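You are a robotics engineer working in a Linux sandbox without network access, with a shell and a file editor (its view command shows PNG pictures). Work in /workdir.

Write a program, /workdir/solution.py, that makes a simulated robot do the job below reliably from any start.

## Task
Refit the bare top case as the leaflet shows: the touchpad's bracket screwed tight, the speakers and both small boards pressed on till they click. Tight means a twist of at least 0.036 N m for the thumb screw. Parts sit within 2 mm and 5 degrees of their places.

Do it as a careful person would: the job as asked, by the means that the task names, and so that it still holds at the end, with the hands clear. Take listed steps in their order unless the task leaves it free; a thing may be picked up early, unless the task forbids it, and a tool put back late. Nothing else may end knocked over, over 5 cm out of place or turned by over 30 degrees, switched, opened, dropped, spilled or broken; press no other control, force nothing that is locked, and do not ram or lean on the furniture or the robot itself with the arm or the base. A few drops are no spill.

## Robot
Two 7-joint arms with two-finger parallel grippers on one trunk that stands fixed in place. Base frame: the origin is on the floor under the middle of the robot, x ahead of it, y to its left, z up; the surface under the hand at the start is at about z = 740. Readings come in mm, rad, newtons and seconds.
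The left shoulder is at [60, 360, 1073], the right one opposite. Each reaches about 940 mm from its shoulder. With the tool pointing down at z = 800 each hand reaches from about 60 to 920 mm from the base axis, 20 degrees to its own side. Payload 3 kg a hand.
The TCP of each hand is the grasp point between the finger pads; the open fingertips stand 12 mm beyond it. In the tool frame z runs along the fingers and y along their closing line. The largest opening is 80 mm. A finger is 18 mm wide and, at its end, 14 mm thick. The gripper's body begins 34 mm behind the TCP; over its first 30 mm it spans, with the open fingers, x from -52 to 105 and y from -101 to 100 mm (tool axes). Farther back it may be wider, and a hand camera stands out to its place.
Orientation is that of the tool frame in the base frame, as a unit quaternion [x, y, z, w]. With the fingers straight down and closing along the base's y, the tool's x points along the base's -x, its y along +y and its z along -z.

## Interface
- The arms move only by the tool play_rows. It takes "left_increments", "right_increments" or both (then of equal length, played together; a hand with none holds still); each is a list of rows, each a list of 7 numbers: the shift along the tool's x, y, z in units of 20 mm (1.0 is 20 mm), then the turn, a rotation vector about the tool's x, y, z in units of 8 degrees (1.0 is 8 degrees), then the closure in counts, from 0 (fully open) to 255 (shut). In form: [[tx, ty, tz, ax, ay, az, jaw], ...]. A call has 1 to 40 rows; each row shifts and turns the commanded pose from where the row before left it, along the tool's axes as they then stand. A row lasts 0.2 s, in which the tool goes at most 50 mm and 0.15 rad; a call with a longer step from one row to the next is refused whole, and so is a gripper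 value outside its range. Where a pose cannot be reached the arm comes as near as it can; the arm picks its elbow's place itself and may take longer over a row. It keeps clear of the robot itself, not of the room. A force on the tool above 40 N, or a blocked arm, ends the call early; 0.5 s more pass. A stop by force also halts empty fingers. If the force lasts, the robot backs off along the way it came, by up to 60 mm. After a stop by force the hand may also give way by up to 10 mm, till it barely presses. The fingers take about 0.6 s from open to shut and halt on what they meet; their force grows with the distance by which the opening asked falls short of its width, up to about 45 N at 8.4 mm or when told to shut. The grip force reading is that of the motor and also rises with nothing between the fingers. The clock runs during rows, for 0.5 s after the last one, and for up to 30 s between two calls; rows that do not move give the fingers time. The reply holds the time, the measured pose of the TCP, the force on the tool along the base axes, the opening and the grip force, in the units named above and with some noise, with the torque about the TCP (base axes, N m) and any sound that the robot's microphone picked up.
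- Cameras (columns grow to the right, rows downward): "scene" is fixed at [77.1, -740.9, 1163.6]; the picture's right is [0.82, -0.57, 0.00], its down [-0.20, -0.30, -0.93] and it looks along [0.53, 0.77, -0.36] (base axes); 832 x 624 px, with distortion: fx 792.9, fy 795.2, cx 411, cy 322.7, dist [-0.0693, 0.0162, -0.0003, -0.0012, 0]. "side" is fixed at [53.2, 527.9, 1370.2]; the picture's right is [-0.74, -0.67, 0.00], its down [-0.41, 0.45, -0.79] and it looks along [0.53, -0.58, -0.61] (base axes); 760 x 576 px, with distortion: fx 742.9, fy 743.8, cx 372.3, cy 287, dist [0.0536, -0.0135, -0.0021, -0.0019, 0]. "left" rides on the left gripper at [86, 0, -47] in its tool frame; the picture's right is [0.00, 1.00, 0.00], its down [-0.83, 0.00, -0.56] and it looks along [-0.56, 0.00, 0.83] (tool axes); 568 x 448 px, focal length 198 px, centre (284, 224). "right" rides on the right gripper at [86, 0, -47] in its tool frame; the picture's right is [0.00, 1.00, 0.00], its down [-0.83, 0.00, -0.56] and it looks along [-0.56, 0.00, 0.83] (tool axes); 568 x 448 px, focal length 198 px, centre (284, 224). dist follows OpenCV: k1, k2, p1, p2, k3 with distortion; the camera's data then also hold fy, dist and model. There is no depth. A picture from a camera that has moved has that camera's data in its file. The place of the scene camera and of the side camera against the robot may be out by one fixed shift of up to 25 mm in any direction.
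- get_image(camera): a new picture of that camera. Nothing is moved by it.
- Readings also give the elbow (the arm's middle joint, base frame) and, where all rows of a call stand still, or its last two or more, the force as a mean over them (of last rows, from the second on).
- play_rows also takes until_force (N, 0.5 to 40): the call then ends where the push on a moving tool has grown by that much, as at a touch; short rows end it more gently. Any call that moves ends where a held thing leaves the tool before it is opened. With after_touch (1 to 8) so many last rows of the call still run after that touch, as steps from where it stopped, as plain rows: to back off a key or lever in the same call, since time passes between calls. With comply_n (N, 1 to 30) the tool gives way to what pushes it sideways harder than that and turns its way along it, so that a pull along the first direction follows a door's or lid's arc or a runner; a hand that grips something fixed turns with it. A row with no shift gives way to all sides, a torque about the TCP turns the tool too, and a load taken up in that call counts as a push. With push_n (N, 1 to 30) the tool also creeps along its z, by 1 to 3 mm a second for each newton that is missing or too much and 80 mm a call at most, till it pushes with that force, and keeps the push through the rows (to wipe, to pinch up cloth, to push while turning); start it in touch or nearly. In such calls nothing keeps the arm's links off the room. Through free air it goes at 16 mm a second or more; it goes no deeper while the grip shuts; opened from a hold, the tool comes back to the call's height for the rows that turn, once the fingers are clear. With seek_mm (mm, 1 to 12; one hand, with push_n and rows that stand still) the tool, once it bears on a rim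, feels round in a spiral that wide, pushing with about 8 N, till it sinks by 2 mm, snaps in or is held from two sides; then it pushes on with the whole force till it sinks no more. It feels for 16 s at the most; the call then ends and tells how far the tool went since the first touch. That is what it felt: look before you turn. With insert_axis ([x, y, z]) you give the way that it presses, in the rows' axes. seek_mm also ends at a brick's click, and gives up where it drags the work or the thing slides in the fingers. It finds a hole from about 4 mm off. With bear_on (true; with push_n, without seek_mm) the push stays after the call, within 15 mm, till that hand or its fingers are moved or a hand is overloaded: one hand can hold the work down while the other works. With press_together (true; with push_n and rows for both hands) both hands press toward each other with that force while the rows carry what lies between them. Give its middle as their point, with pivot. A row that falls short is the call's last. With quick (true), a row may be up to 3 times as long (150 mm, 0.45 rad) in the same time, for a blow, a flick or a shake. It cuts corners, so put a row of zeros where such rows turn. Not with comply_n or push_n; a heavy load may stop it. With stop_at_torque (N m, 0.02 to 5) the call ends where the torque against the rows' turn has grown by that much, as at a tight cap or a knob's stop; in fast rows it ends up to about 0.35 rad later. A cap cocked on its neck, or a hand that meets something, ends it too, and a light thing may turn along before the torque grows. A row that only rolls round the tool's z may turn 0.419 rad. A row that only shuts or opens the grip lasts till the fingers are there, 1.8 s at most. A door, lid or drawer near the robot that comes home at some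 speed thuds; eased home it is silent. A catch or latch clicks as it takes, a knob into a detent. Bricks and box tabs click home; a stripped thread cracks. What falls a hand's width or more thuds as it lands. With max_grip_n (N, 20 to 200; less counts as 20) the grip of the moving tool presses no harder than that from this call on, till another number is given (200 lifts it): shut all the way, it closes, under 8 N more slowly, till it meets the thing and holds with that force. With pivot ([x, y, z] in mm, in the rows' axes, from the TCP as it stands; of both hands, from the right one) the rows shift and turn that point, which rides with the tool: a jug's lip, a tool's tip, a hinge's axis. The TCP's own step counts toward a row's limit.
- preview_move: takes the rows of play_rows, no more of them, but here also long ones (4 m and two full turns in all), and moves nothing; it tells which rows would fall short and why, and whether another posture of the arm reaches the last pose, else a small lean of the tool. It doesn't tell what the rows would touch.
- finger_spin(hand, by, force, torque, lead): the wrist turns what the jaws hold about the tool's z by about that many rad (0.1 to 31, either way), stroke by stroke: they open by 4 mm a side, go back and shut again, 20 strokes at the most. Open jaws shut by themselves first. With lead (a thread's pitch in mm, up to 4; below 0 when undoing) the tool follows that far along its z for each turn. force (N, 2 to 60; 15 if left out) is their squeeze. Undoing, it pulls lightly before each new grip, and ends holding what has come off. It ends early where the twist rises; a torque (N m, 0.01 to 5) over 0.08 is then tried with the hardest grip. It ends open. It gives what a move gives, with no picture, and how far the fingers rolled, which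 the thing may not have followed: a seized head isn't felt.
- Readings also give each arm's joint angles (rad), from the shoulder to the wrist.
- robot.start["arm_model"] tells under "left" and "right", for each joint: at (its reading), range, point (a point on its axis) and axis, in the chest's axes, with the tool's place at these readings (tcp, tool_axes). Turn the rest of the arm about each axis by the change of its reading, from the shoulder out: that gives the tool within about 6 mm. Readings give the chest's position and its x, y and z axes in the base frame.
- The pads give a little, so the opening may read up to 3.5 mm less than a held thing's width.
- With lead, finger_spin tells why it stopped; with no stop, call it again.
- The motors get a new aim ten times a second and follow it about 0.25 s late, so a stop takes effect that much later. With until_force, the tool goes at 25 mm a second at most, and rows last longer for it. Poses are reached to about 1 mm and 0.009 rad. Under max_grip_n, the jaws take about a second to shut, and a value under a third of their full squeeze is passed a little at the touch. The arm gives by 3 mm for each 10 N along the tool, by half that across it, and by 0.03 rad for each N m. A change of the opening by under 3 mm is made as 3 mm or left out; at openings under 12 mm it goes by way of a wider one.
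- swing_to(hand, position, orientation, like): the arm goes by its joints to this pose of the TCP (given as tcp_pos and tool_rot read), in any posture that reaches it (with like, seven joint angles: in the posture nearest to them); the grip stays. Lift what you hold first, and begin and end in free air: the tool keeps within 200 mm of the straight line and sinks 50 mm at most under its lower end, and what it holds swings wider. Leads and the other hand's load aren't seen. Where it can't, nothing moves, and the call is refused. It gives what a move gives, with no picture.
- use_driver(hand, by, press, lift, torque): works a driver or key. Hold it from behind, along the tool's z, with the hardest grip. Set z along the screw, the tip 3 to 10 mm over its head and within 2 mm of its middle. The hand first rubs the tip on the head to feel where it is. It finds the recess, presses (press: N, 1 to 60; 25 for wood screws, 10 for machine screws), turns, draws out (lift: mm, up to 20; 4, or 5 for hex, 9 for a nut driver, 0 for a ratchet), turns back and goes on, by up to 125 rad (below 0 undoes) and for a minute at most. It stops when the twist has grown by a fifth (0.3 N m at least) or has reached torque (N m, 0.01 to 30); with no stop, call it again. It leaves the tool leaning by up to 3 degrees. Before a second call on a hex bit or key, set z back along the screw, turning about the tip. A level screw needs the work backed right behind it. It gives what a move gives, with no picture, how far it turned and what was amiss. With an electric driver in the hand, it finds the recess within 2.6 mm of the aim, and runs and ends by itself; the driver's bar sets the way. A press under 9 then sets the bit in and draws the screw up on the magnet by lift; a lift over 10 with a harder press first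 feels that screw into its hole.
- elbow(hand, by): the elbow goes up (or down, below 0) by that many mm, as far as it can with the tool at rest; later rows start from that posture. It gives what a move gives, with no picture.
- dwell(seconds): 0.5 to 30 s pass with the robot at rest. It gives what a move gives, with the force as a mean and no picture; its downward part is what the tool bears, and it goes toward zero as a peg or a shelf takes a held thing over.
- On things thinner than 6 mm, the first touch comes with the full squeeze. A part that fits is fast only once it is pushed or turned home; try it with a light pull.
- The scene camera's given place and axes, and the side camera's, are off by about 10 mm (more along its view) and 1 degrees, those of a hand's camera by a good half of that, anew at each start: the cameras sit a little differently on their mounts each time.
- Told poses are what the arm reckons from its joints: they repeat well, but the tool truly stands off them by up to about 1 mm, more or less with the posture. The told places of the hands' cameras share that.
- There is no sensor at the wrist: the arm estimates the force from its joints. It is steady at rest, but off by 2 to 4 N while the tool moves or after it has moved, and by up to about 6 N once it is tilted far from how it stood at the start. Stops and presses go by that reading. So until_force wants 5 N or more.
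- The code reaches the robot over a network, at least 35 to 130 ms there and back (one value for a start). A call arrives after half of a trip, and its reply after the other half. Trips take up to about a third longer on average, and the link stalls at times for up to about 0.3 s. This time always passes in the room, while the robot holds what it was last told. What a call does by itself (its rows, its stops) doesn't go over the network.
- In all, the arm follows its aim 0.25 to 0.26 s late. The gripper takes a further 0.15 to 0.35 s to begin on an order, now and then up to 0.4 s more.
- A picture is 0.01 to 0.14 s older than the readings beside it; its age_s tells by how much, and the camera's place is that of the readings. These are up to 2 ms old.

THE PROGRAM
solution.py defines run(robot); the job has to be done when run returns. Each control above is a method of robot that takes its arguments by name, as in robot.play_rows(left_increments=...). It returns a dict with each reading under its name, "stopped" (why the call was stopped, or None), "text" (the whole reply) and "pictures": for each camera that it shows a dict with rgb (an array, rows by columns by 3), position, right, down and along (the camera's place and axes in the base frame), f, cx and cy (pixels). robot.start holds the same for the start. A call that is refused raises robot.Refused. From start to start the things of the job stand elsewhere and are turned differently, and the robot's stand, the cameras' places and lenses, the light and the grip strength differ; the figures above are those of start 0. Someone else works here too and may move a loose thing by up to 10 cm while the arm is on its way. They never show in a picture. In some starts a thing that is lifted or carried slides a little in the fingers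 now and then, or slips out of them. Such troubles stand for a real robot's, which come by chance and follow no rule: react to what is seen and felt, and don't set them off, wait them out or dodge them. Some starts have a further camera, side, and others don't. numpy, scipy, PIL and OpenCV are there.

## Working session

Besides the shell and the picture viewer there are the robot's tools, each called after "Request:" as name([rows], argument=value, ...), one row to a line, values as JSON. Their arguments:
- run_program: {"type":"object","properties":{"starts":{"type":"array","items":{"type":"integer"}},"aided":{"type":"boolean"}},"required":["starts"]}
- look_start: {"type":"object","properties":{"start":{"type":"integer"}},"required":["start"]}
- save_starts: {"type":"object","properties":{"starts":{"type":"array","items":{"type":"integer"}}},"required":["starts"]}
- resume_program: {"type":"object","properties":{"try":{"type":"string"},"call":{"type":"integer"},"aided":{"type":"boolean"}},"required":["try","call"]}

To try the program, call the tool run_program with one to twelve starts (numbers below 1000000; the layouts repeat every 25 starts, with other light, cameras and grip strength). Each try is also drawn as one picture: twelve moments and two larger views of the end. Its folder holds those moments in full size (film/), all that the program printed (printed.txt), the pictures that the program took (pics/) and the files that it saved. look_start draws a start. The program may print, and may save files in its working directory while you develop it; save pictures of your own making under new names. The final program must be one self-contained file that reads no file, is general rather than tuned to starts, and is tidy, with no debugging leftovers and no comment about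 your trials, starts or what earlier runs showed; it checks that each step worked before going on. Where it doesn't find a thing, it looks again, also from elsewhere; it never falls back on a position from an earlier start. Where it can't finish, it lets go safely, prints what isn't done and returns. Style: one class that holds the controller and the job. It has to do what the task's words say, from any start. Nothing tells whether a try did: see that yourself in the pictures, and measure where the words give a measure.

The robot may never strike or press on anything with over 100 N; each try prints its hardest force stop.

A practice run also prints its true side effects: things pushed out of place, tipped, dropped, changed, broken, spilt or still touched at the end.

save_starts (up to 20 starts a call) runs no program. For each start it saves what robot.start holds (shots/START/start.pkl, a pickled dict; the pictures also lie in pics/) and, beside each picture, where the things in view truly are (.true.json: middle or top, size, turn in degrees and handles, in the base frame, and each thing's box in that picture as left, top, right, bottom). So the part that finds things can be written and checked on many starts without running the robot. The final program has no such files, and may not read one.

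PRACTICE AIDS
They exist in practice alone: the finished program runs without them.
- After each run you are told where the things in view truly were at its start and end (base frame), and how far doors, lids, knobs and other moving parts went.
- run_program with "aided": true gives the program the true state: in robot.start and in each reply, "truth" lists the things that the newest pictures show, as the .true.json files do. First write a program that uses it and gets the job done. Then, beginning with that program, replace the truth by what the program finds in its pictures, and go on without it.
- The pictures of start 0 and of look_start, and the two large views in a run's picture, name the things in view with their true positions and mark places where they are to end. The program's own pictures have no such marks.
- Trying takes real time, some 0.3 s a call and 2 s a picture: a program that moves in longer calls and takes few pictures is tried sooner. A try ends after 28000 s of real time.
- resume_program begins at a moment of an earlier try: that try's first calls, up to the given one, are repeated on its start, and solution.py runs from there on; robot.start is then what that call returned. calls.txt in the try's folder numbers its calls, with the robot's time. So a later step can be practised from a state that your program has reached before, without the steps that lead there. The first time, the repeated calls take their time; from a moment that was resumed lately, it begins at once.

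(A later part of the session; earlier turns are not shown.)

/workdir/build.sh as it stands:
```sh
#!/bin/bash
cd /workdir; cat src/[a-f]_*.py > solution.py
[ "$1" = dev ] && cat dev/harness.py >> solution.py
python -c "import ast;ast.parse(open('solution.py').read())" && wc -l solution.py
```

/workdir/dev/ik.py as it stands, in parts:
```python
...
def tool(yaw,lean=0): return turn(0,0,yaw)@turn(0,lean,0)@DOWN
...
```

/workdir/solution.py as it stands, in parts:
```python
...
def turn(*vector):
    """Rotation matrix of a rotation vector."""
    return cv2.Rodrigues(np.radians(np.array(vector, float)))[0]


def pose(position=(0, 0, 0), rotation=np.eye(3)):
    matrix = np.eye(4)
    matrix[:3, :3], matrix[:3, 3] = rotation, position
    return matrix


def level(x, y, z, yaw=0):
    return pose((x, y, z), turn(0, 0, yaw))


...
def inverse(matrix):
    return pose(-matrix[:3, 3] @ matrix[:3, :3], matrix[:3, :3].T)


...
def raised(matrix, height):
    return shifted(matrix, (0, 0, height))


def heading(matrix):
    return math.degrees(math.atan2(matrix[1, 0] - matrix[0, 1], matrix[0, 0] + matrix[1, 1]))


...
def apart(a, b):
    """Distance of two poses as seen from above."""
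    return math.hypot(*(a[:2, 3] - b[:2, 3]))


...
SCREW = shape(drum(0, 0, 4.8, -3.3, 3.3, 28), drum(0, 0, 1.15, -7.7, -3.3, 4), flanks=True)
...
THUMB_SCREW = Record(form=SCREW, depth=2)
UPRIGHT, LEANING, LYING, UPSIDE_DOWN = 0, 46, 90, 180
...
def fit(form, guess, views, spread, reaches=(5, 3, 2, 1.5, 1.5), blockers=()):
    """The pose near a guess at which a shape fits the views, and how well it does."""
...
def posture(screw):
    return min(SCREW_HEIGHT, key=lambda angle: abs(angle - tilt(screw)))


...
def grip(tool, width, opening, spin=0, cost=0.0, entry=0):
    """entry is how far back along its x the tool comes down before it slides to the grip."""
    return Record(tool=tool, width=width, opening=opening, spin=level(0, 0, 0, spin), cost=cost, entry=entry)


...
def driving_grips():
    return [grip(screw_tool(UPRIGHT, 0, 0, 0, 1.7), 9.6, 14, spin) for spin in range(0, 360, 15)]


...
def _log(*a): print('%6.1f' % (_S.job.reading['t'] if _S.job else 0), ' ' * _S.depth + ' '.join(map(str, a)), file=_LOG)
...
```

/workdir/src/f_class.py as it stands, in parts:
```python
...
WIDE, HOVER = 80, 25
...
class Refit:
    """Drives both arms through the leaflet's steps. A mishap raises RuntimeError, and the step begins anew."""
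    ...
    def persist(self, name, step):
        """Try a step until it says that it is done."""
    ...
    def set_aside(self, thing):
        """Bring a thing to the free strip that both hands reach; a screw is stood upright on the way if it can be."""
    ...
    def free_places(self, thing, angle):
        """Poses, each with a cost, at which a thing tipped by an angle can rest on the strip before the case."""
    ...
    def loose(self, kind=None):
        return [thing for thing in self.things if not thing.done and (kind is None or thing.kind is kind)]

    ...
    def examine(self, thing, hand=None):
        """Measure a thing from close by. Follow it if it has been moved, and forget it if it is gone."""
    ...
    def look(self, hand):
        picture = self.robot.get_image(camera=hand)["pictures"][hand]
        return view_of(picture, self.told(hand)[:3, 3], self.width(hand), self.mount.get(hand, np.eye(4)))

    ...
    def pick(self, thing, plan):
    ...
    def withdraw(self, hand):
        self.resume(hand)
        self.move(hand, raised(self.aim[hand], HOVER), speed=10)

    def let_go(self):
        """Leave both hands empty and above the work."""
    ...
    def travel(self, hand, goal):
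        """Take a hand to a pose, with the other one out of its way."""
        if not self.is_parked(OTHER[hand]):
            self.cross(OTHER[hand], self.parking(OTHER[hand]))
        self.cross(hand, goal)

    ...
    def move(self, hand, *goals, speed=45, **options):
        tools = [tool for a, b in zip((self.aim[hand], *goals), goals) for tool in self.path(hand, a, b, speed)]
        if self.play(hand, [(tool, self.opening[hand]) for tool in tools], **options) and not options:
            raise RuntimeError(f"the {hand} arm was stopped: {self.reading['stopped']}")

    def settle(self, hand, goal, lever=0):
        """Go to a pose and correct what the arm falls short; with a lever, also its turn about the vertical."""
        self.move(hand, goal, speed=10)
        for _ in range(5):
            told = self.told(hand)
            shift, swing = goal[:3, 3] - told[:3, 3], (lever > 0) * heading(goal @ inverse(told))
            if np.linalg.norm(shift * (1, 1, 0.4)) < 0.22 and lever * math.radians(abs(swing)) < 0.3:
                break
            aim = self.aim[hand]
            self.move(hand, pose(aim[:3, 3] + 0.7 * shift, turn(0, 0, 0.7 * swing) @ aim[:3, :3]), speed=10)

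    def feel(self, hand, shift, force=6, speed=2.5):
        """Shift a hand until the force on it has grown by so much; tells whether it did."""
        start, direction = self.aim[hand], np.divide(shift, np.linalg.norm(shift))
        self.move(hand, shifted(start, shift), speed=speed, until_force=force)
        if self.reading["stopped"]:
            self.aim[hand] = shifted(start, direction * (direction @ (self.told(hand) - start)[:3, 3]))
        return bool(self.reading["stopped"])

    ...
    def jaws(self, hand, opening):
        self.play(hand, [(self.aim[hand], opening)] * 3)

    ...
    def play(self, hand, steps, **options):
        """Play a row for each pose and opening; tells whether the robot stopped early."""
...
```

```bash
cd /workdir && python - <<'E'
p='src/f_class.py'; s=open(p).read()
a=s.index("    def settle(self"); b=s.index("    def feel(self")
s=s[:a]+'''    def settle(self, hand, goal, lever=0):
        """Go to a pose and correct what the arm falls short; with a lever, also its turn about the vertical."""
        self.move(hand, goal, speed=10)
        for gain in (0.8, 0.4):
            aim, told = self.aim[hand], self.told(hand)
            shift, swing = goal[:3, 3] - told[:3, 3], (lever > 0) * heading(goal @ inverse(told))
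            if np.linalg.norm(shift * (1, 1, 0.4)) > 0.4 or lever * math.radians(abs(swing)) > 0.4:
                self.move(hand, pose(aim[:3, 3] + gain * shift, turn(0, 0, gain * swing) @ aim[:3, :3]), speed=10)

'''+s[b:]
open(p,'w').write(s)
E
cat > dev/e9.py <<'E'

def _exp(self):
    self.persist('ready', self.get_ready)
    seed = int(self.reading['left_tcp_pos'][0] * 10 + self.robot.start['right_tcp_pos'][1] * 10 + self.case[0, 3] * 7)
    rng = np.random.default_rng(abs(seed)); n = int(rng.integers(4))
    while self.reading['t'] < 640:
        try:
            self.let_go()
            screw = min(self.loose(THUMB_SCREW), key=lambda s: apart(s.pose, self.case @ level(-160, 0, 0)) + 100 * (posture(s.pose) != 0) + 300 * s.started)
            self.examine(screw, screw.hand)
            if hasattr(screw, 'var'): _log('RESULT', screw.var, posture(screw.pose), 'moved %.1f' % apart(screw.pose, screw.was)); del screw.var
            if posture(screw.pose) != UPRIGHT:
                screw.started = True
                if all(s.started for s in self.loose(THUMB_SCREW)): self.set_aside(screw); screw.started = False
                continue
            n += 1; R = n % 4; G = (20, 200)[int(rng.integers(2))]
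            places = self.free_places(screw, UPRIGHT); rng.shuffle(places)
            plan = self.plan(screw, driving_grips(), places[:10]); hand = plan.hand
            self.play(hand, [(self.aim[hand], self.opening[hand])], max_grip_n=G)
            self.pick(screw, plan)
            goal = plan.target @ screw.grip.tool
            self.travel(hand, raised(goal, HOVER))
            v = self.look(hand); guess = self.told(hand) @ inverse(screw.grip.tool); axes = np.abs(screw.grip.tool[:3, :3])
            f, sup = fit(SCREW, guess, [v], np.r_[axes @ (0.1, 0.3, 1.5), .1, .1, .1], (3, 2, 1.5, 1.5)); dz = f[2, 3] - guess[2, 3]
            self.move(hand, raised(goal, 5), speed=10)
            self.feel(hand, (0, 0, -10), speed=0.5 if R == 2 else 1.5)
            if R == 3: self.move(hand, raised(self.aim[hand], 0.6), speed=10)
            F = self.reading[hand + '_ft_force']
            self.held = None; screw.pose = screw.was = self.told(hand) @ inverse(screw.grip.tool)
            for w in ((14,), (11.8, 18), (18,), (11.8, 18))[R]:
                self.jaws(hand, w)
                if w < 15: self.look(hand)
            if R == 2: self.look(hand)
            self.withdraw(hand)
            screw.var = 'R%d G%d %s dz %.1f sup %.2f n%d' % (R, G, hand, dz, sup, self.robot.n)
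        except (RuntimeError, self.robot.Refused) as e: _log('MISHAP', e)
Refit.run = _exp
E
./build.sh dev; cat dev/e9.py >> solution.py
```

```text
1509 solution.py
```

Request:
run_program(starts=[2,3,5,6,7,9,12,13,14,17,23,24], aided=true)

```text
start 2: the program ran to its end; ended at 647 s after 435 calls; force stops 0; side effects: none; picture: runs/015_start2/film.png
truly, at the start (base frame, mm): touchpad middle [799.0, -2.0, 762.0], turned -92.0 degrees; steel bracket middle [680.0, 270.0, 760.0], turned -93.0 degrees; keyboard support bar middle [620.0, -255.0, 760.0], turned -88.0 degrees; thumb screw middle [530.0, 3.0, 754.0], turned 130.0 degrees; thumb screw middle [584.0, -101.0, 754.0], turned 145.0 degrees; thumb screw middle [686.0, -160.0, 754.0], turned 48.0 degrees; thumb screw middle [781.0, -341.0, 754.0], turned 78.0 degrees; speaker middle [590.0, 220.0, 761.0], turned -82.0 degrees; speaker middle [590.0, 320.0, 761.0], turned -96.0 degrees; power button board middle [715.0, -195.0, 760.0], turned -90.0 degrees; port board middle [715.0, -285.0, 760.0], turned -90.0 degrees; blue job board middle [690.0, 20.0, 766.0], turned -90.0 degrees; bare top case middle [725.0, 20.0, 754.0], turned -90.0 degrees; test drive middle [815.0, 510.0, 794.0], turned -90.0 degrees; data lead middle [727.0, -550.0, 743.0]
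truly, at the end (base frame, mm): touchpad middle [799.0, -2.0, 762.0], turned -92.0 degrees; steel bracket middle [680.0, 270.0, 760.0], turned -93.0 degrees; keyboard support bar middle [620.0, -255.0, 760.0], turned -88.0 degrees; thumb screw middle [574.0, 28.0, 753.0], turned -170.0 degrees; thumb screw middle [547.0, -47.0, 753.0], turned 131.0 degrees; thumb screw middle [557.0, 79.0, 753.0], turned 90.0 degrees; thumb screw middle [781.0, -341.0, 754.0], turned 78.0 degrees; speaker middle [590.0, 220.0, 761.0], turned -82.0 degrees; speaker middle [590.0, 320.0, 761.0], turned -96.0 degrees; power button board middle [715.0, -194.0, 761.0], turned -90.0 degrees; port board middle [715.0, -285.0, 760.0], turned -90.0 degrees; blue job board middle [690.0, 20.0, 766.0], turned -90.0 degrees; bare top case middle [725.0, 20.0, 754.0], turned -90.0 degrees; top case leaflet middle [1032.0, 37.0, 873.0], turned -89.0 degrees
t 646.6 clicks 0 cpu 66

start 3: the program ran to its end; ended at 645 s after 424 calls; force stops 0; side effects: none; picture: runs/015_start3/film.png
truly, at the start (base frame, mm): touchpad middle [700.0, 194.0, 760.0], turned 36.0 degrees; steel bracket middle [580.0, 270.0, 760.0], turned -93.0 degrees; keyboard support bar middle [520.0, -255.0, 760.0], turned -88.0 degrees; thumb screw middle [746.0, -308.0, 754.0], turned -145.0 degrees; thumb screw middle [714.0, -331.0, 754.0], turned -128.0 degrees; thumb screw middle [457.0, -92.0, 754.0], turned 86.0 degrees; thumb screw middle [653.0, -326.0, 754.0], turned -4.0 degrees; speaker middle [490.0, 220.0, 761.0], turned -82.0 degrees; speaker middle [490.0, 320.0, 761.0], turned -96.0 degrees; power button board middle [615.0, -195.0, 761.0], turned -90.0 degrees; port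 board middle [615.0, -285.0, 760.0], turned -90.0 degrees; blue job board middle [590.0, 20.0, 766.0], turned -90.0 degrees; data lead middle [627.0, -550.0, 743.0]; bare top case middle [625.0, 20.0, 754.0], turned -90.0 degrees; data plug middle [761.0, -521.0, 745.0], turned -90.0 degrees; data plug middle [761.0, -579.0, 745.0], turned -90.0 degrees
truly, at the end (base frame, mm): touchpad middle [700.0, 194.0, 760.0], turned 36.0 degrees; steel bracket middle [580.0, 270.0, 760.0], turned -93.0 degrees; keyboard support bar middle [520.0, -255.0, 760.0], turned -88.0 degrees; thumb screw middle [746.0, -308.0, 754.0], turned -145.0 degrees; thumb screw middle [714.0, -331.0, 754.0], turned -128.0 degrees; thumb screw middle [482.0, 17.0, 753.0], turned 60.0 degrees; thumb screw middle [452.0, -78.0, 753.0], turned 170.0 degrees; speaker middle [490.0, 220.0, 761.0], turned -82.0 degrees; speaker middle [490.0, 320.0, 761.0], turned -96.0 degrees; power button board middle [615.0, -195.0, 761.0], turned -90.0 degrees; port board middle [615.0, -285.0, 760.0], turned -90.0 degrees; blue job board middle [590.0, 20.0, 766.0], turned -90.0 degrees; bare top case middle [625.0, 20.0, 754.0], turned -90.0 degrees; test drive middle [715.0, 510.0, 794.0], turned -90.0 degrees
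t 644.8 clicks 0 cpu 64

start 5: the program ran to its end; ended at 654 s after 466 calls; force stops 0; side effects: none; picture: runs/015_start5/film.png
truly, at the start (base frame, mm): touchpad middle [734.0, 275.0, 758.0], turned -83.0 degrees; steel bracket middle [630.0, 220.0, 760.0], turned -93.0 degrees; keyboard support bar middle [570.0, -305.0, 760.0], turned -88.0 degrees; thumb screw middle [660.0, 22.0, 758.0], turned 22.0 degrees; thumb screw middle [528.0, -43.0, 754.0], turned -158.0 degrees; thumb screw middle [517.0, -90.0, 754.0], turned -162.0 degrees; thumb screw middle [651.0, -43.0, 758.0], turned -104.0 degrees; speaker middle [540.0, 170.0, 761.0], turned -82.0 degrees; speaker middle [540.0, 270.0, 761.0], turned -96.0 degrees; power button board middle [665.0, -245.0, 760.0], turned -90.0 degrees; port board middle [665.0, -335.0, 760.0], turned -90.0 degrees; data lead middle [677.0, -600.0, 743.0]; blue job board middle [640.0, -30.0, 766.0], turned -90.0 degrees; bare top case middle [675.0, -30.0, 754.0], turned -90.0 degrees; data plug middle [811.0, -571.0, 745.0], turned -90.0 degrees; test drive middle [765.0, 460.0, 794.0], turned -90.0 degrees
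truly, at the end (base frame, mm): touchpad middle [734.0, 275.0, 758.0], turned -83.0 degrees; steel bracket middle [630.0, 220.0, 760.0], turned -93.0 degrees; keyboard support bar middle [570.0, -305.0, 760.0], turned -88.0 degrees; thumb screw middle [499.0, -58.0, 754.0], turned -170.0 degrees; thumb screw middle [527.0, 1.0, 753.0], turned -90.0 degrees; thumb screw middle [492.0, 61.0, 753.0], turned -91.0 degrees; thumb screw middle [523.0, -82.0, 753.0], turned 27.0 degrees; speaker middle [540.0, 170.0, 761.0], turned -82.0 degrees; speaker middle [540.0, 270.0, 761.0], turned -96.0 degrees; power button board middle [665.0, -244.0, 761.0], turned -90.0 degrees; port board middle [665.0, -335.0, 760.0], turned -90.0 degrees; blue job board middle [640.0, -30.0, 766.0], turned -90.0 degrees; bare top case middle [675.0, -30.0, 754.0], turned -90.0 degrees; data lead middle [677.0, -600.0, 743.0]
t 654.1 clicks 0 cpu 58

start 6: the program ran to its end; ended at 645 s after 461 calls; force stops 1, the hardest at 40 N; side effects: none; picture: runs/015_start6/film.png
truly, at the start (base frame, mm): touchpad middle [747.0, 311.0, 762.0], turned -168.0 degrees; steel bracket middle [630.0, 320.0, 760.0], turned -93.0 degrees; keyboard support bar middle [570.0, -205.0, 760.0], turned -88.0 degrees; thumb screw middle [605.0, -38.0, 758.0], turned 68.0 degrees; thumb screw middle [450.0, -89.0, 746.0], turned -114.0 degrees; thumb screw middle [778.0, -297.0, 754.0], turned -37.0 degrees; thumb screw middle [702.0, -218.0, 754.0], turned -80.0 degrees; speaker middle [540.0, 270.0, 761.0], turned -82.0 degrees; speaker middle [540.0, 370.0, 761.0], turned -96.0 degrees; power button board middle [665.0, -145.0, 760.0], turned -90.0 degrees; port board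 middle [665.0, -235.0, 760.0], turned -90.0 degrees; blue job board middle [640.0, 70.0, 766.0], turned -90.0 degrees; bare top case middle [675.0, 70.0, 754.0], turned -90.0 degrees; data lead middle [677.0, -500.0, 743.0]; data plug middle [811.0, -471.0, 745.0], turned -90.0 degrees
truly, at the end (base frame, mm): touchpad middle [747.0, 311.0, 762.0], turned -168.0 degrees; steel bracket middle [630.0, 320.0, 760.0], turned -93.0 degrees; keyboard support bar middle [570.0, -205.0, 760.0], turned -88.0 degrees; thumb screw middle [492.0, 41.0, 753.0], turned 90.0 degrees; thumb screw middle [531.0, -20.0, 753.0], turned -173.0 degrees; thumb screw middle [778.0, -297.0, 754.0], turned -37.0 degrees; thumb screw middle [531.0, 101.0, 753.0], turned 96.0 degrees; speaker middle [540.0, 270.0, 761.0], turned -82.0 degrees; speaker middle [540.0, 370.0, 761.0], turned -96.0 degrees; power button board middle [665.0, -145.0, 761.0], turned -90.0 degrees; port board middle [665.0, -235.0, 760.0], turned -90.0 degrees; blue job board middle [640.0, 70.0, 766.0], turned -90.0 degrees; bare top case middle [675.0, 70.0, 754.0], turned -90.0 degrees; top case leaflet middle [944.0, -20.0, 873.0], turned -86.0 degrees; test drive middle [765.0, 560.0, 794.0], turned -90.0 degrees
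t 645.3 clicks 0 cpu 60

start 7: the program ran to its end; ended at 647 s after 460 calls; force stops 0; side effects: none; picture: runs/015_start7/film.png
truly, at the start (base frame, mm): touchpad middle [700.0, 338.0, 762.0], turned -52.0 degrees; steel bracket middle [580.0, 370.0, 760.0], turned -93.0 degrees; keyboard support bar middle [520.0, -155.0, 760.0], turned -88.0 degrees; thumb screw middle [469.0, 11.0, 754.0], turned -62.0 degrees; thumb screw middle [422.0, -148.0, 754.0], turned 21.0 degrees; thumb screw middle [555.0, 5.0, 758.0], turned -40.0 degrees; thumb screw middle [738.0, -173.0, 754.0], turned 30.0 degrees; speaker middle [490.0, 320.0, 761.0], turned -82.0 degrees; speaker middle [490.0, 420.0, 761.0], turned -96.0 degrees; power button board middle [615.0, -95.0, 760.0], turned -90.0 degrees; port board middle [615.0, -185.0, 760.0], turned -90.0 degrees; blue job board middle [590.0, 120.0, 766.0], turned -90.0 degrees; bare top case middle [625.0, 120.0, 754.0], turned -90.0 degrees; data lead middle [627.0, -450.0, 743.0]; data plug middle [761.0, -421.0, 745.0], turned -90.0 degrees; data plug middle [761.0, -479.0, 745.0], turned -90.0 degrees
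truly, at the end (base frame, mm): touchpad middle [700.0, 338.0, 762.0], turned -52.0 degrees; steel bracket middle [580.0, 370.0, 760.0], turned -93.0 degrees; keyboard support bar middle [520.0, -155.0, 760.0], turned -88.0 degrees; thumb screw middle [452.0, 1.0, 753.0], turned 120.0 degrees; thumb screw middle [450.0, -59.0, 754.0], turned 102.0 degrees; thumb screw middle [482.0, 34.0, 753.0], turned -65.0 degrees; thumb screw middle [738.0, -173.0, 754.0], turned 30.0 degrees; speaker middle [490.0, 320.0, 761.0], turned -82.0 degrees; speaker middle [490.0, 420.0, 761.0], turned -96.0 degrees; power button board middle [615.0, -95.0, 761.0], turned -90.0 degrees; port board middle [615.0, -185.0, 760.0], turned -90.0 degrees; blue job board middle [590.0, 120.0, 766.0], turned -90.0 degrees; bare top case middle [625.0, 120.0, 754.0], turned -90.0 degrees; test drive middle [715.0, 610.0, 794.0], turned -90.0 degrees; data lead middle [627.0, -450.0, 743.0]
t 646.4 clicks 0 cpu 53

start 9: the program ran to its end; ended at 656 s after 487 calls; force stops 0; side effects: none; picture: runs/015_start9/film.png
truly, at the start (base frame, mm): touchpad middle [729.0, 229.0, 761.0], turned -143.0 degrees; steel bracket middle [630.0, 320.0, 760.0], turned -93.0 degrees; keyboard support bar middle [570.0, -205.0, 760.0], turned -88.0 degrees; thumb screw middle [636.0, -1.0, 758.0], turned -10.0 degrees; thumb screw middle [538.0, -278.0, 754.0], turned -97.0 degrees; thumb screw middle [795.0, -249.0, 754.0], turned -44.0 degrees; thumb screw middle [819.0, -214.0, 746.0], turned -109.0 degrees; speaker middle [540.0, 270.0, 761.0], turned -82.0 degrees; speaker middle [540.0, 370.0, 761.0], turned -96.0 degrees; power button board middle [665.0, -145.0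, 760.0], turned -90.0 degrees; port board middle [665.0, -235.0, 760.0], turned -90.0 degrees; blue job board middle [640.0, 70.0, 766.0], turned -90.0 degrees; bare top case middle [675.0, 70.0, 754.0], turned -90.0 degrees
truly, at the end (base frame, mm): touchpad middle [729.0, 229.0, 761.0], turned -143.0 degrees; steel bracket middle [630.0, 320.0, 760.0], turned -93.0 degrees; keyboard support bar middle [570.0, -205.0, 760.0], turned -88.0 degrees; thumb screw middle [525.0, 10.0, 754.0], turned -32.0 degrees; thumb screw middle [499.0, -216.0, 753.0], turned -22.0 degrees; thumb screw middle [795.0, -249.0, 754.0], turned -44.0 degrees; thumb screw middle [819.0, -214.0, 746.0], turned -109.0 degrees; speaker middle [540.0, 270.0, 761.0], turned -82.0 degrees; speaker middle [540.0, 370.0, 761.0], turned -96.0 degrees; power button board middle [665.0, -145.0, 761.0], turned -90.0 degrees; port board middle [665.0, -235.0, 760.0], turned -90.0 degrees; blue job board middle [640.0, 70.0, 766.0], turned -90.0 degrees; bare top case middle [675.0, 70.0, 754.0], turned -90.0 degrees; top case leaflet middle [963.0, 44.0, 873.0], turned -86.0 degrees
t 656.1 clicks 0 cpu 49

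start 12: the program ran to its end; ended at 641 s after 447 calls; force stops 0; side effects: none; picture: runs/015_start12/film.png
truly, at the start (base frame, mm): touchpad middle [788.0, 155.0, 756.0], turned 107.0 degrees; steel bracket middle [630.0, 220.0, 760.0], turned -93.0 degrees; keyboard support bar middle [570.0, -305.0, 760.0], turned -88.0 degrees; thumb screw middle [593.0, -143.0, 758.0], turned -4.0 degrees; thumb screw middle [786.0, -211.0, 754.0], turned 151.0 degrees; thumb screw middle [682.0, -23.0, 759.0], turned -168.0 degrees; thumb screw middle [626.0, -395.0, 754.0], turned 177.0 degrees; speaker middle [540.0, 170.0, 761.0], turned -82.0 degrees; speaker middle [540.0, 270.0, 761.0], turned -96.0 degrees; power button board middle [665.0, -245.0, 760.0], turned -90.0 degrees; port board middle [665.0, -335.0, 760.0], turned -90.0 degrees; blue job board middle [640.0, -30.0, 766.0], turned -90.0 degrees; data lead middle [677.0, -600.0, 743.0]; bare top case middle [675.0, -30.0, 754.0], turned -90.0 degrees; data plug middle [811.0, -571.0, 745.0], turned -90.0 degrees; top case leaflet middle [965.0, -138.0, 873.0], turned -82.0 degrees
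truly, at the end (base frame, mm): touchpad middle [788.0, 155.0, 756.0], turned 107.0 degrees; steel bracket middle [630.0, 220.0, 760.0], turned -93.0 degrees; keyboard support bar middle [570.0, -305.0, 760.0], turned -88.0 degrees; thumb screw middle [501.0, -30.0, 754.0], turned 59.0 degrees; thumb screw middle [786.0, -211.0, 754.0], turned 151.0 degrees; thumb screw middle [682.0, -23.0, 759.0], turned -168.0 degrees; thumb screw middle [626.0, -395.0, 754.0], turned 177.0 degrees; speaker middle [540.0, 170.0, 761.0], turned -82.0 degrees; speaker middle [540.0, 270.0, 761.0], turned -96.0 degrees; power button board middle [665.0, -245.0, 761.0], turned -90.0 degrees; port board middle [665.0, -335.0, 760.0], turned -90.0 degrees; blue job board middle [640.0, -30.0, 766.0], turned -90.0 degrees; bare top case middle [675.0, -30.0, 754.0], turned -90.0 degrees; test drive middle [765.0, 460.0, 794.0], turned -90.0 degrees; graphics card middle [783.0, 515.0, 775.0], turned 0.0 degrees
t 640.6 clicks 0 cpu 49

start 13: the program ran to its end; ended at 646 s after 409 calls; force stops 0; side effects: none; picture: runs/015_start13/film.png
truly, at the start (base frame, mm): touchpad middle [740.0, 189.0, 755.0], turned -64.0 degrees; steel bracket middle [580.0, 220.0, 760.0], turned -93.0 degrees; keyboard support bar middle [520.0, -305.0, 760.0], turned -88.0 degrees; thumb screw middle [473.0, -127.0, 754.0], turned 141.0 degrees; thumb screw middle [651.0, -416.0, 754.0], turned -167.0 degrees; thumb screw middle [480.0, -95.0, 754.0], turned -169.0 degrees; thumb screw middle [460.0, -344.0, 754.0], turned -25.0 degrees; speaker middle [490.0, 170.0, 761.0], turned -82.0 degrees; speaker middle [490.0, 270.0, 761.0], turned -96.0 degrees; power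 button board middle [615.0, -245.0, 760.0], turned -90.0 degrees; port board middle [615.0, -335.0, 760.0], turned -90.0 degrees; bare top case middle [625.0, -30.0, 754.0], turned -90.0 degrees; blue job board middle [590.0, -30.0, 766.0], turned -90.0 degrees; top case leaflet middle [914.0, -47.0, 873.0], turned -94.0 degrees; data lead middle [627.0, -600.0, 743.0]; test drive middle [715.0, 460.0, 794.0], turned -90.0 degrees
truly, at the end (base frame, mm): touchpad middle [740.0, 189.0, 755.0], turned -64.0 degrees; steel bracket middle [580.0, 220.0, 760.0], turned -93.0 degrees; keyboard support bar middle [520.0, -305.0, 760.0], turned -88.0 degrees; thumb screw middle [456.0, -65.0, 753.0], turned 65.0 degrees; thumb screw middle [651.0, -416.0, 754.0], turned -167.0 degrees; thumb screw middle [480.0, -6.0, 753.0], turned -145.0 degrees; thumb screw middle [443.0, 64.0, 753.0], turned -121.0 degrees; speaker middle [490.0, 170.0, 761.0], turned -82.0 degrees; speaker middle [490.0, 270.0, 761.0], turned -96.0 degrees; power button board middle [615.0, -245.0, 761.0], turned -90.0 degrees; port board middle [615.0, -335.0, 760.0], turned -90.0 degrees; blue job board middle [590.0, -30.0, 766.0], turned -90.0 degrees; bare top case middle [625.0, -30.0, 754.0], turned -90.0 degrees; test drive middle [715.0, 460.0, 794.0], turned -90.0 degrees; graphics card middle [733.0, 515.0, 775.0], turned 0.0 degrees; top case leaflet middle [914.0, -47.0, 873.0], turned -94.0 degrees
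t 646.1 clicks 0 cpu 91

start 14: the program ran to its end; ended at 379 s after 194 calls; force stops 0; side effects: none; picture: runs/015_start14/film.png
truly, at the start (base frame, mm): touchpad middle [747.0, 400.0, 759.0], turned -31.0 degrees; steel bracket middle [630.0, 370.0, 760.0], turned -93.0 degrees; keyboard support bar middle [570.0, -155.0, 760.0], turned -88.0 degrees; thumb screw middle [664.0, -1.0, 758.0], turned -83.0 degrees; thumb screw middle [617.0, -220.0, 754.0], turned 9.0 degrees; thumb screw middle [668.0, 51.0, 759.0], turned -63.0 degrees; thumb screw middle [824.0, -100.0, 746.0], turned 53.0 degrees; speaker middle [540.0, 320.0, 761.0], turned -82.0 degrees; speaker middle [540.0, 420.0, 761.0], turned -96.0 degrees; power button board middle [665.0, -95.0, 760.0], turned -90.0 degrees; port board middle [665.0, -185.0, 760.0], turned -90.0 degrees; blue job board middle [640.0, 120.0, 766.0], turned -90.0 degrees; bare top case middle [675.0, 120.0, 754.0], turned -90.0 degrees; data lead middle [677.0, -450.0, 743.0]; data plug middle [810.0, -421.0, 745.0], turned -90.0 degrees
truly, at the end (base frame, mm): touchpad middle [747.0, 400.0, 759.0], turned -31.0 degrees; steel bracket middle [630.0, 370.0, 760.0], turned -93.0 degrees; keyboard support bar middle [570.0, -155.0, 760.0], turned -88.0 degrees; thumb screw middle [664.0, -1.0, 758.0], turned -83.0 degrees; thumb screw middle [496.0, -6.0, 753.0], turned -41.0 degrees; thumb screw middle [668.0, 51.0, 759.0], turned -63.0 degrees; thumb screw middle [824.0, -100.0, 746.0], turned 53.0 degrees; speaker middle [540.0, 320.0, 761.0], turned -82.0 degrees; speaker middle [540.0, 420.0, 761.0], turned -96.0 degrees; power button board middle [665.0, -95.0, 761.0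], turned -90.0 degrees; port board middle [665.0, -185.0, 760.0], turned -90.0 degrees; bare top case middle [675.0, 120.0, 754.0], turned -90.0 degrees; blue job board middle [640.0, 120.0, 766.0], turned -90.0 degrees; top case leaflet middle [960.0, 186.0, 873.0], turned -86.0 degrees; data plug middle [810.0, -421.0, 745.0], turned -90.0 degrees; data lead middle [677.0, -450.0, 743.0]
Traceback (most recent call last):
  File "solution.py", line 1506, in run
    try: _S.job.run()
         ~~~~~~~~~~^^
  File "solution.py", line 1527, in _exp
    plan = self.plan(screw, driving_grips(), places[:10]); hand = plan.hand
                                                                  ^^^^^^^^^
AttributeError: 'NoneType' object has no attribute 'hand'

t 379.0 clicks 0 cpu 80

start 17: the program ran to its end; ended at 262 s after 156 calls; force stops 0; side effects: none; picture: runs/015_start17/film.png
truly, at the start (base frame, mm): touchpad middle [744.0, 142.0, 759.0], turned -4.0 degrees; steel bracket middle [580.0, 370.0, 760.0], turned -93.0 degrees; keyboard support bar middle [520.0, -155.0, 760.0], turned -88.0 degrees; thumb screw middle [657.0, -277.0, 746.0], turned 75.0 degrees; thumb screw middle [744.0, -264.0, 754.0], turned 63.0 degrees; thumb screw middle [565.0, 7.0, 758.0], turned 98.0 degrees; thumb screw middle [474.0, -183.0, 754.0], turned 20.0 degrees; speaker middle [490.0, 320.0, 761.0], turned -82.0 degrees; speaker middle [490.0, 420.0, 761.0], turned -96.0 degrees; power button board middle [615.0, -95.0, 760.0], turned -90.0 degrees; port board middle [615.0, -185.0, 760.0], turned -90.0 degrees; bare top case middle [625.0, 120.0, 754.0], turned -90.0 degrees; blue job board middle [590.0, 120.0, 766.0], turned -90.0 degrees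; data lead middle [627.0, -450.0, 743.0]; top case leaflet middle [938.0, 141.0, 873.0], turned -82.0 degrees; data plug middle [761.0, -421.0, 745.0], turned -90.0 degrees
truly, at the end (base frame, mm): touchpad middle [744.0, 142.0, 759.0], turned -4.0 degrees; steel bracket middle [580.0, 370.0, 760.0], turned -93.0 degrees; keyboard support bar middle [520.0, -155.0, 760.0], turned -88.0 degrees; thumb screw middle [657.0, -277.0, 746.0], turned 75.0 degrees; thumb screw middle [744.0, -264.0, 754.0], turned 63.0 degrees; thumb screw middle [524.0, 14.0, 753.0], turned 166.0 degrees; thumb screw middle [455.0, -66.0, 753.0], turned 47.0 degrees; speaker middle [490.0, 320.0, 761.0], turned -82.0 degrees; speaker middle [490.0, 420.0, 761.0], turned -96.0 degrees; power button board middle [615.0, -94.0, 761.0], turned -90.0 degrees; port board middle [615.0, -185.0, 760.0], turned -90.0 degrees; data lead middle [627.0, -450.0, 743.0]; data plug middle [761.0, -421.0, 745.0], turned -90.0 degrees; data plug middle [761.0, -479.0, 745.0], turned -90.0 degrees; power lead middle [626.0, -575.0, 743.0]; power plug middle [761.0, -546.0, 746.0], turned -90.0 degrees
Traceback (most recent call last):
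  File "solution.py", line 1506, in run
    try: _S.job.run()
         ~~~~~~~~~~^^
  File "solution.py", line 1527, in _exp
    plan = self.plan(screw, driving_grips(), places[:10]); hand = plan.hand
                                                                  ^^^^^^^^^
AttributeError: 'NoneType' object has no attribute 'hand'

t 262.2 clicks 0 cpu 52

start 23: the program ran to its end; ended at 645 s after 490 calls; force stops 0; side effects: none; picture: runs/015_start23/film.png
truly, at the start (base frame, mm): touchpad middle [743.0, 166.0, 756.0], turned 97.0 degrees; steel bracket middle [580.0, 220.0, 760.0], turned -93.0 degrees; keyboard support bar middle [520.0, -305.0, 760.0], turned -88.0 degrees; thumb screw middle [565.0, -126.0, 758.0], turned -132.0 degrees; thumb screw middle [454.0, -221.0, 754.0], turned -95.0 degrees; thumb screw middle [635.0, -417.0, 754.0], turned -171.0 degrees; thumb screw middle [604.0, -108.0, 758.0], turned -139.0 degrees; speaker middle [490.0, 170.0, 761.0], turned -82.0 degrees; speaker middle [490.0, 270.0, 761.0], turned -96.0 degrees; power button board middle [615.0, -245.0, 761.0], turned -90.0 degrees; port board middle [615.0, -335.0, 760.0], turned -90.0 degrees; blue job board middle [590.0, -30.0, 766.0], turned -90.0 degrees; bare top case middle [625.0, -30.0, 754.0], turned -90.0 degrees; data lead middle [627.0, -600.0, 743.0]; data plug middle [761.0, -571.0, 745.0], turned -90.0 degrees; test drive middle [715.0, 460.0, 794.0], turned -90.0 degrees
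truly, at the end (base frame, mm): touchpad middle [743.0, 166.0, 756.0], turned 97.0 degrees; steel bracket middle [580.0, 220.0, 760.0], turned -93.0 degrees; keyboard support bar middle [520.0, -305.0, 760.0], turned -88.0 degrees; thumb screw middle [458.0, -29.0, 753.0], turned -90.0 degrees; thumb screw middle [477.0, -82.0, 753.0], turned 174.0 degrees; thumb screw middle [635.0, -417.0, 754.0], turned -171.0 degrees; thumb screw middle [482.0, 34.0, 753.0], turned -51.0 degrees; speaker middle [490.0, 170.0, 761.0], turned -82.0 degrees; speaker middle [490.0, 270.0, 761.0], turned -96.0 degrees; power button board middle [615.0, -245.0, 761.0], turned -90.0 degrees; port board middle [615.0, -335.0, 760.0], turned -90.0 degrees; blue job board middle [590.0, -30.0, 766.0], turned -90.0 degrees; bare top case middle [625.0, -30.0, 754.0], turned -90.0 degrees; test drive middle [715.0, 460.0, 794.0], turned -90.0 degrees; graphics card middle [733.0, 515.0, 775.0], turned 0.0 degrees; memory module middle [735.0, 567.0, 760.0], turned -90.0 degrees
t 645.3 clicks 0 cpu 57

start 24: the program ran to its end; ended at 705 s after 469 calls; force stops 0; side effects: none; picture: runs/015_start24/film.png
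truly, at the start (base frame, mm): touchpad middle [650.0, -91.0, 762.0], turned 123.0 degrees; steel bracket middle [530.0, 170.0, 760.0], turned -93.0 degrees; keyboard support bar middle [470.0, -355.0, 760.0], turned -88.0 degrees; thumb screw middle [537.0, -111.0, 754.0], turned 114.0 degrees; thumb screw middle [537.0, -243.0, 754.0], turned -125.0 degrees; thumb screw middle [485.0, -130.0, 758.0], turned 111.0 degrees; thumb screw middle [404.0, -362.0, 754.0], turned 111.0 degrees; speaker middle [440.0, 120.0, 761.0], turned -82.0 degrees; speaker middle [440.0, 220.0, 761.0], turned -96.0 degrees; power button board middle [565.0, -295.0, 760.0], turned -90.0 degrees; port board middle [565.0, -385.0, 760.0], turned -90.0 degrees; blue job board middle [540.0, -80.0, 766.0], turned -90.0 degrees; bare top case middle [575.0, -80.0, 754.0], turned -90.0 degrees; data lead middle [577.0, -650.0, 743.0]; data plug middle [711.0, -621.0, 745.0], turned -90.0 degrees; test drive middle [665.0, 410.0, 794.0], turned -90.0 degrees
truly, at the end (base frame, mm): touchpad middle [650.0, -91.0, 762.0], turned 123.0 degrees; steel bracket middle [530.0, 170.0, 760.0], turned -93.0 degrees; keyboard support bar middle [470.0, -355.0, 760.0], turned -88.0 degrees; thumb screw middle [424.0, -12.0, 753.0], turned -171.0 degrees; thumb screw middle [529.0, -201.0, 757.0], turned 52.0 degrees; thumb screw middle [485.0, -130.0, 758.0], turned 111.0 degrees; thumb screw middle [399.0, 41.0, 754.0], turned 160.0 degrees; speaker middle [440.0, 120.0, 761.0], turned -82.0 degrees; speaker middle [440.0, 220.0, 761.0], turned -96.0 degrees; power button board middle [565.0, -295.0, 761.0], turned -90.0 degrees; port board middle [565.0, -385.0, 760.0], turned -90.0 degrees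; blue job board middle [540.0, -80.0, 766.0], turned -90.0 degrees; bare top case middle [575.0, -80.0, 754.0], turned -90.0 degrees; data lead middle [577.0, -650.0, 743.0]; data plug middle [711.0, -621.0, 745.0], turned -90.0 degrees
t 705.3 clicks 0 cpu 76
```

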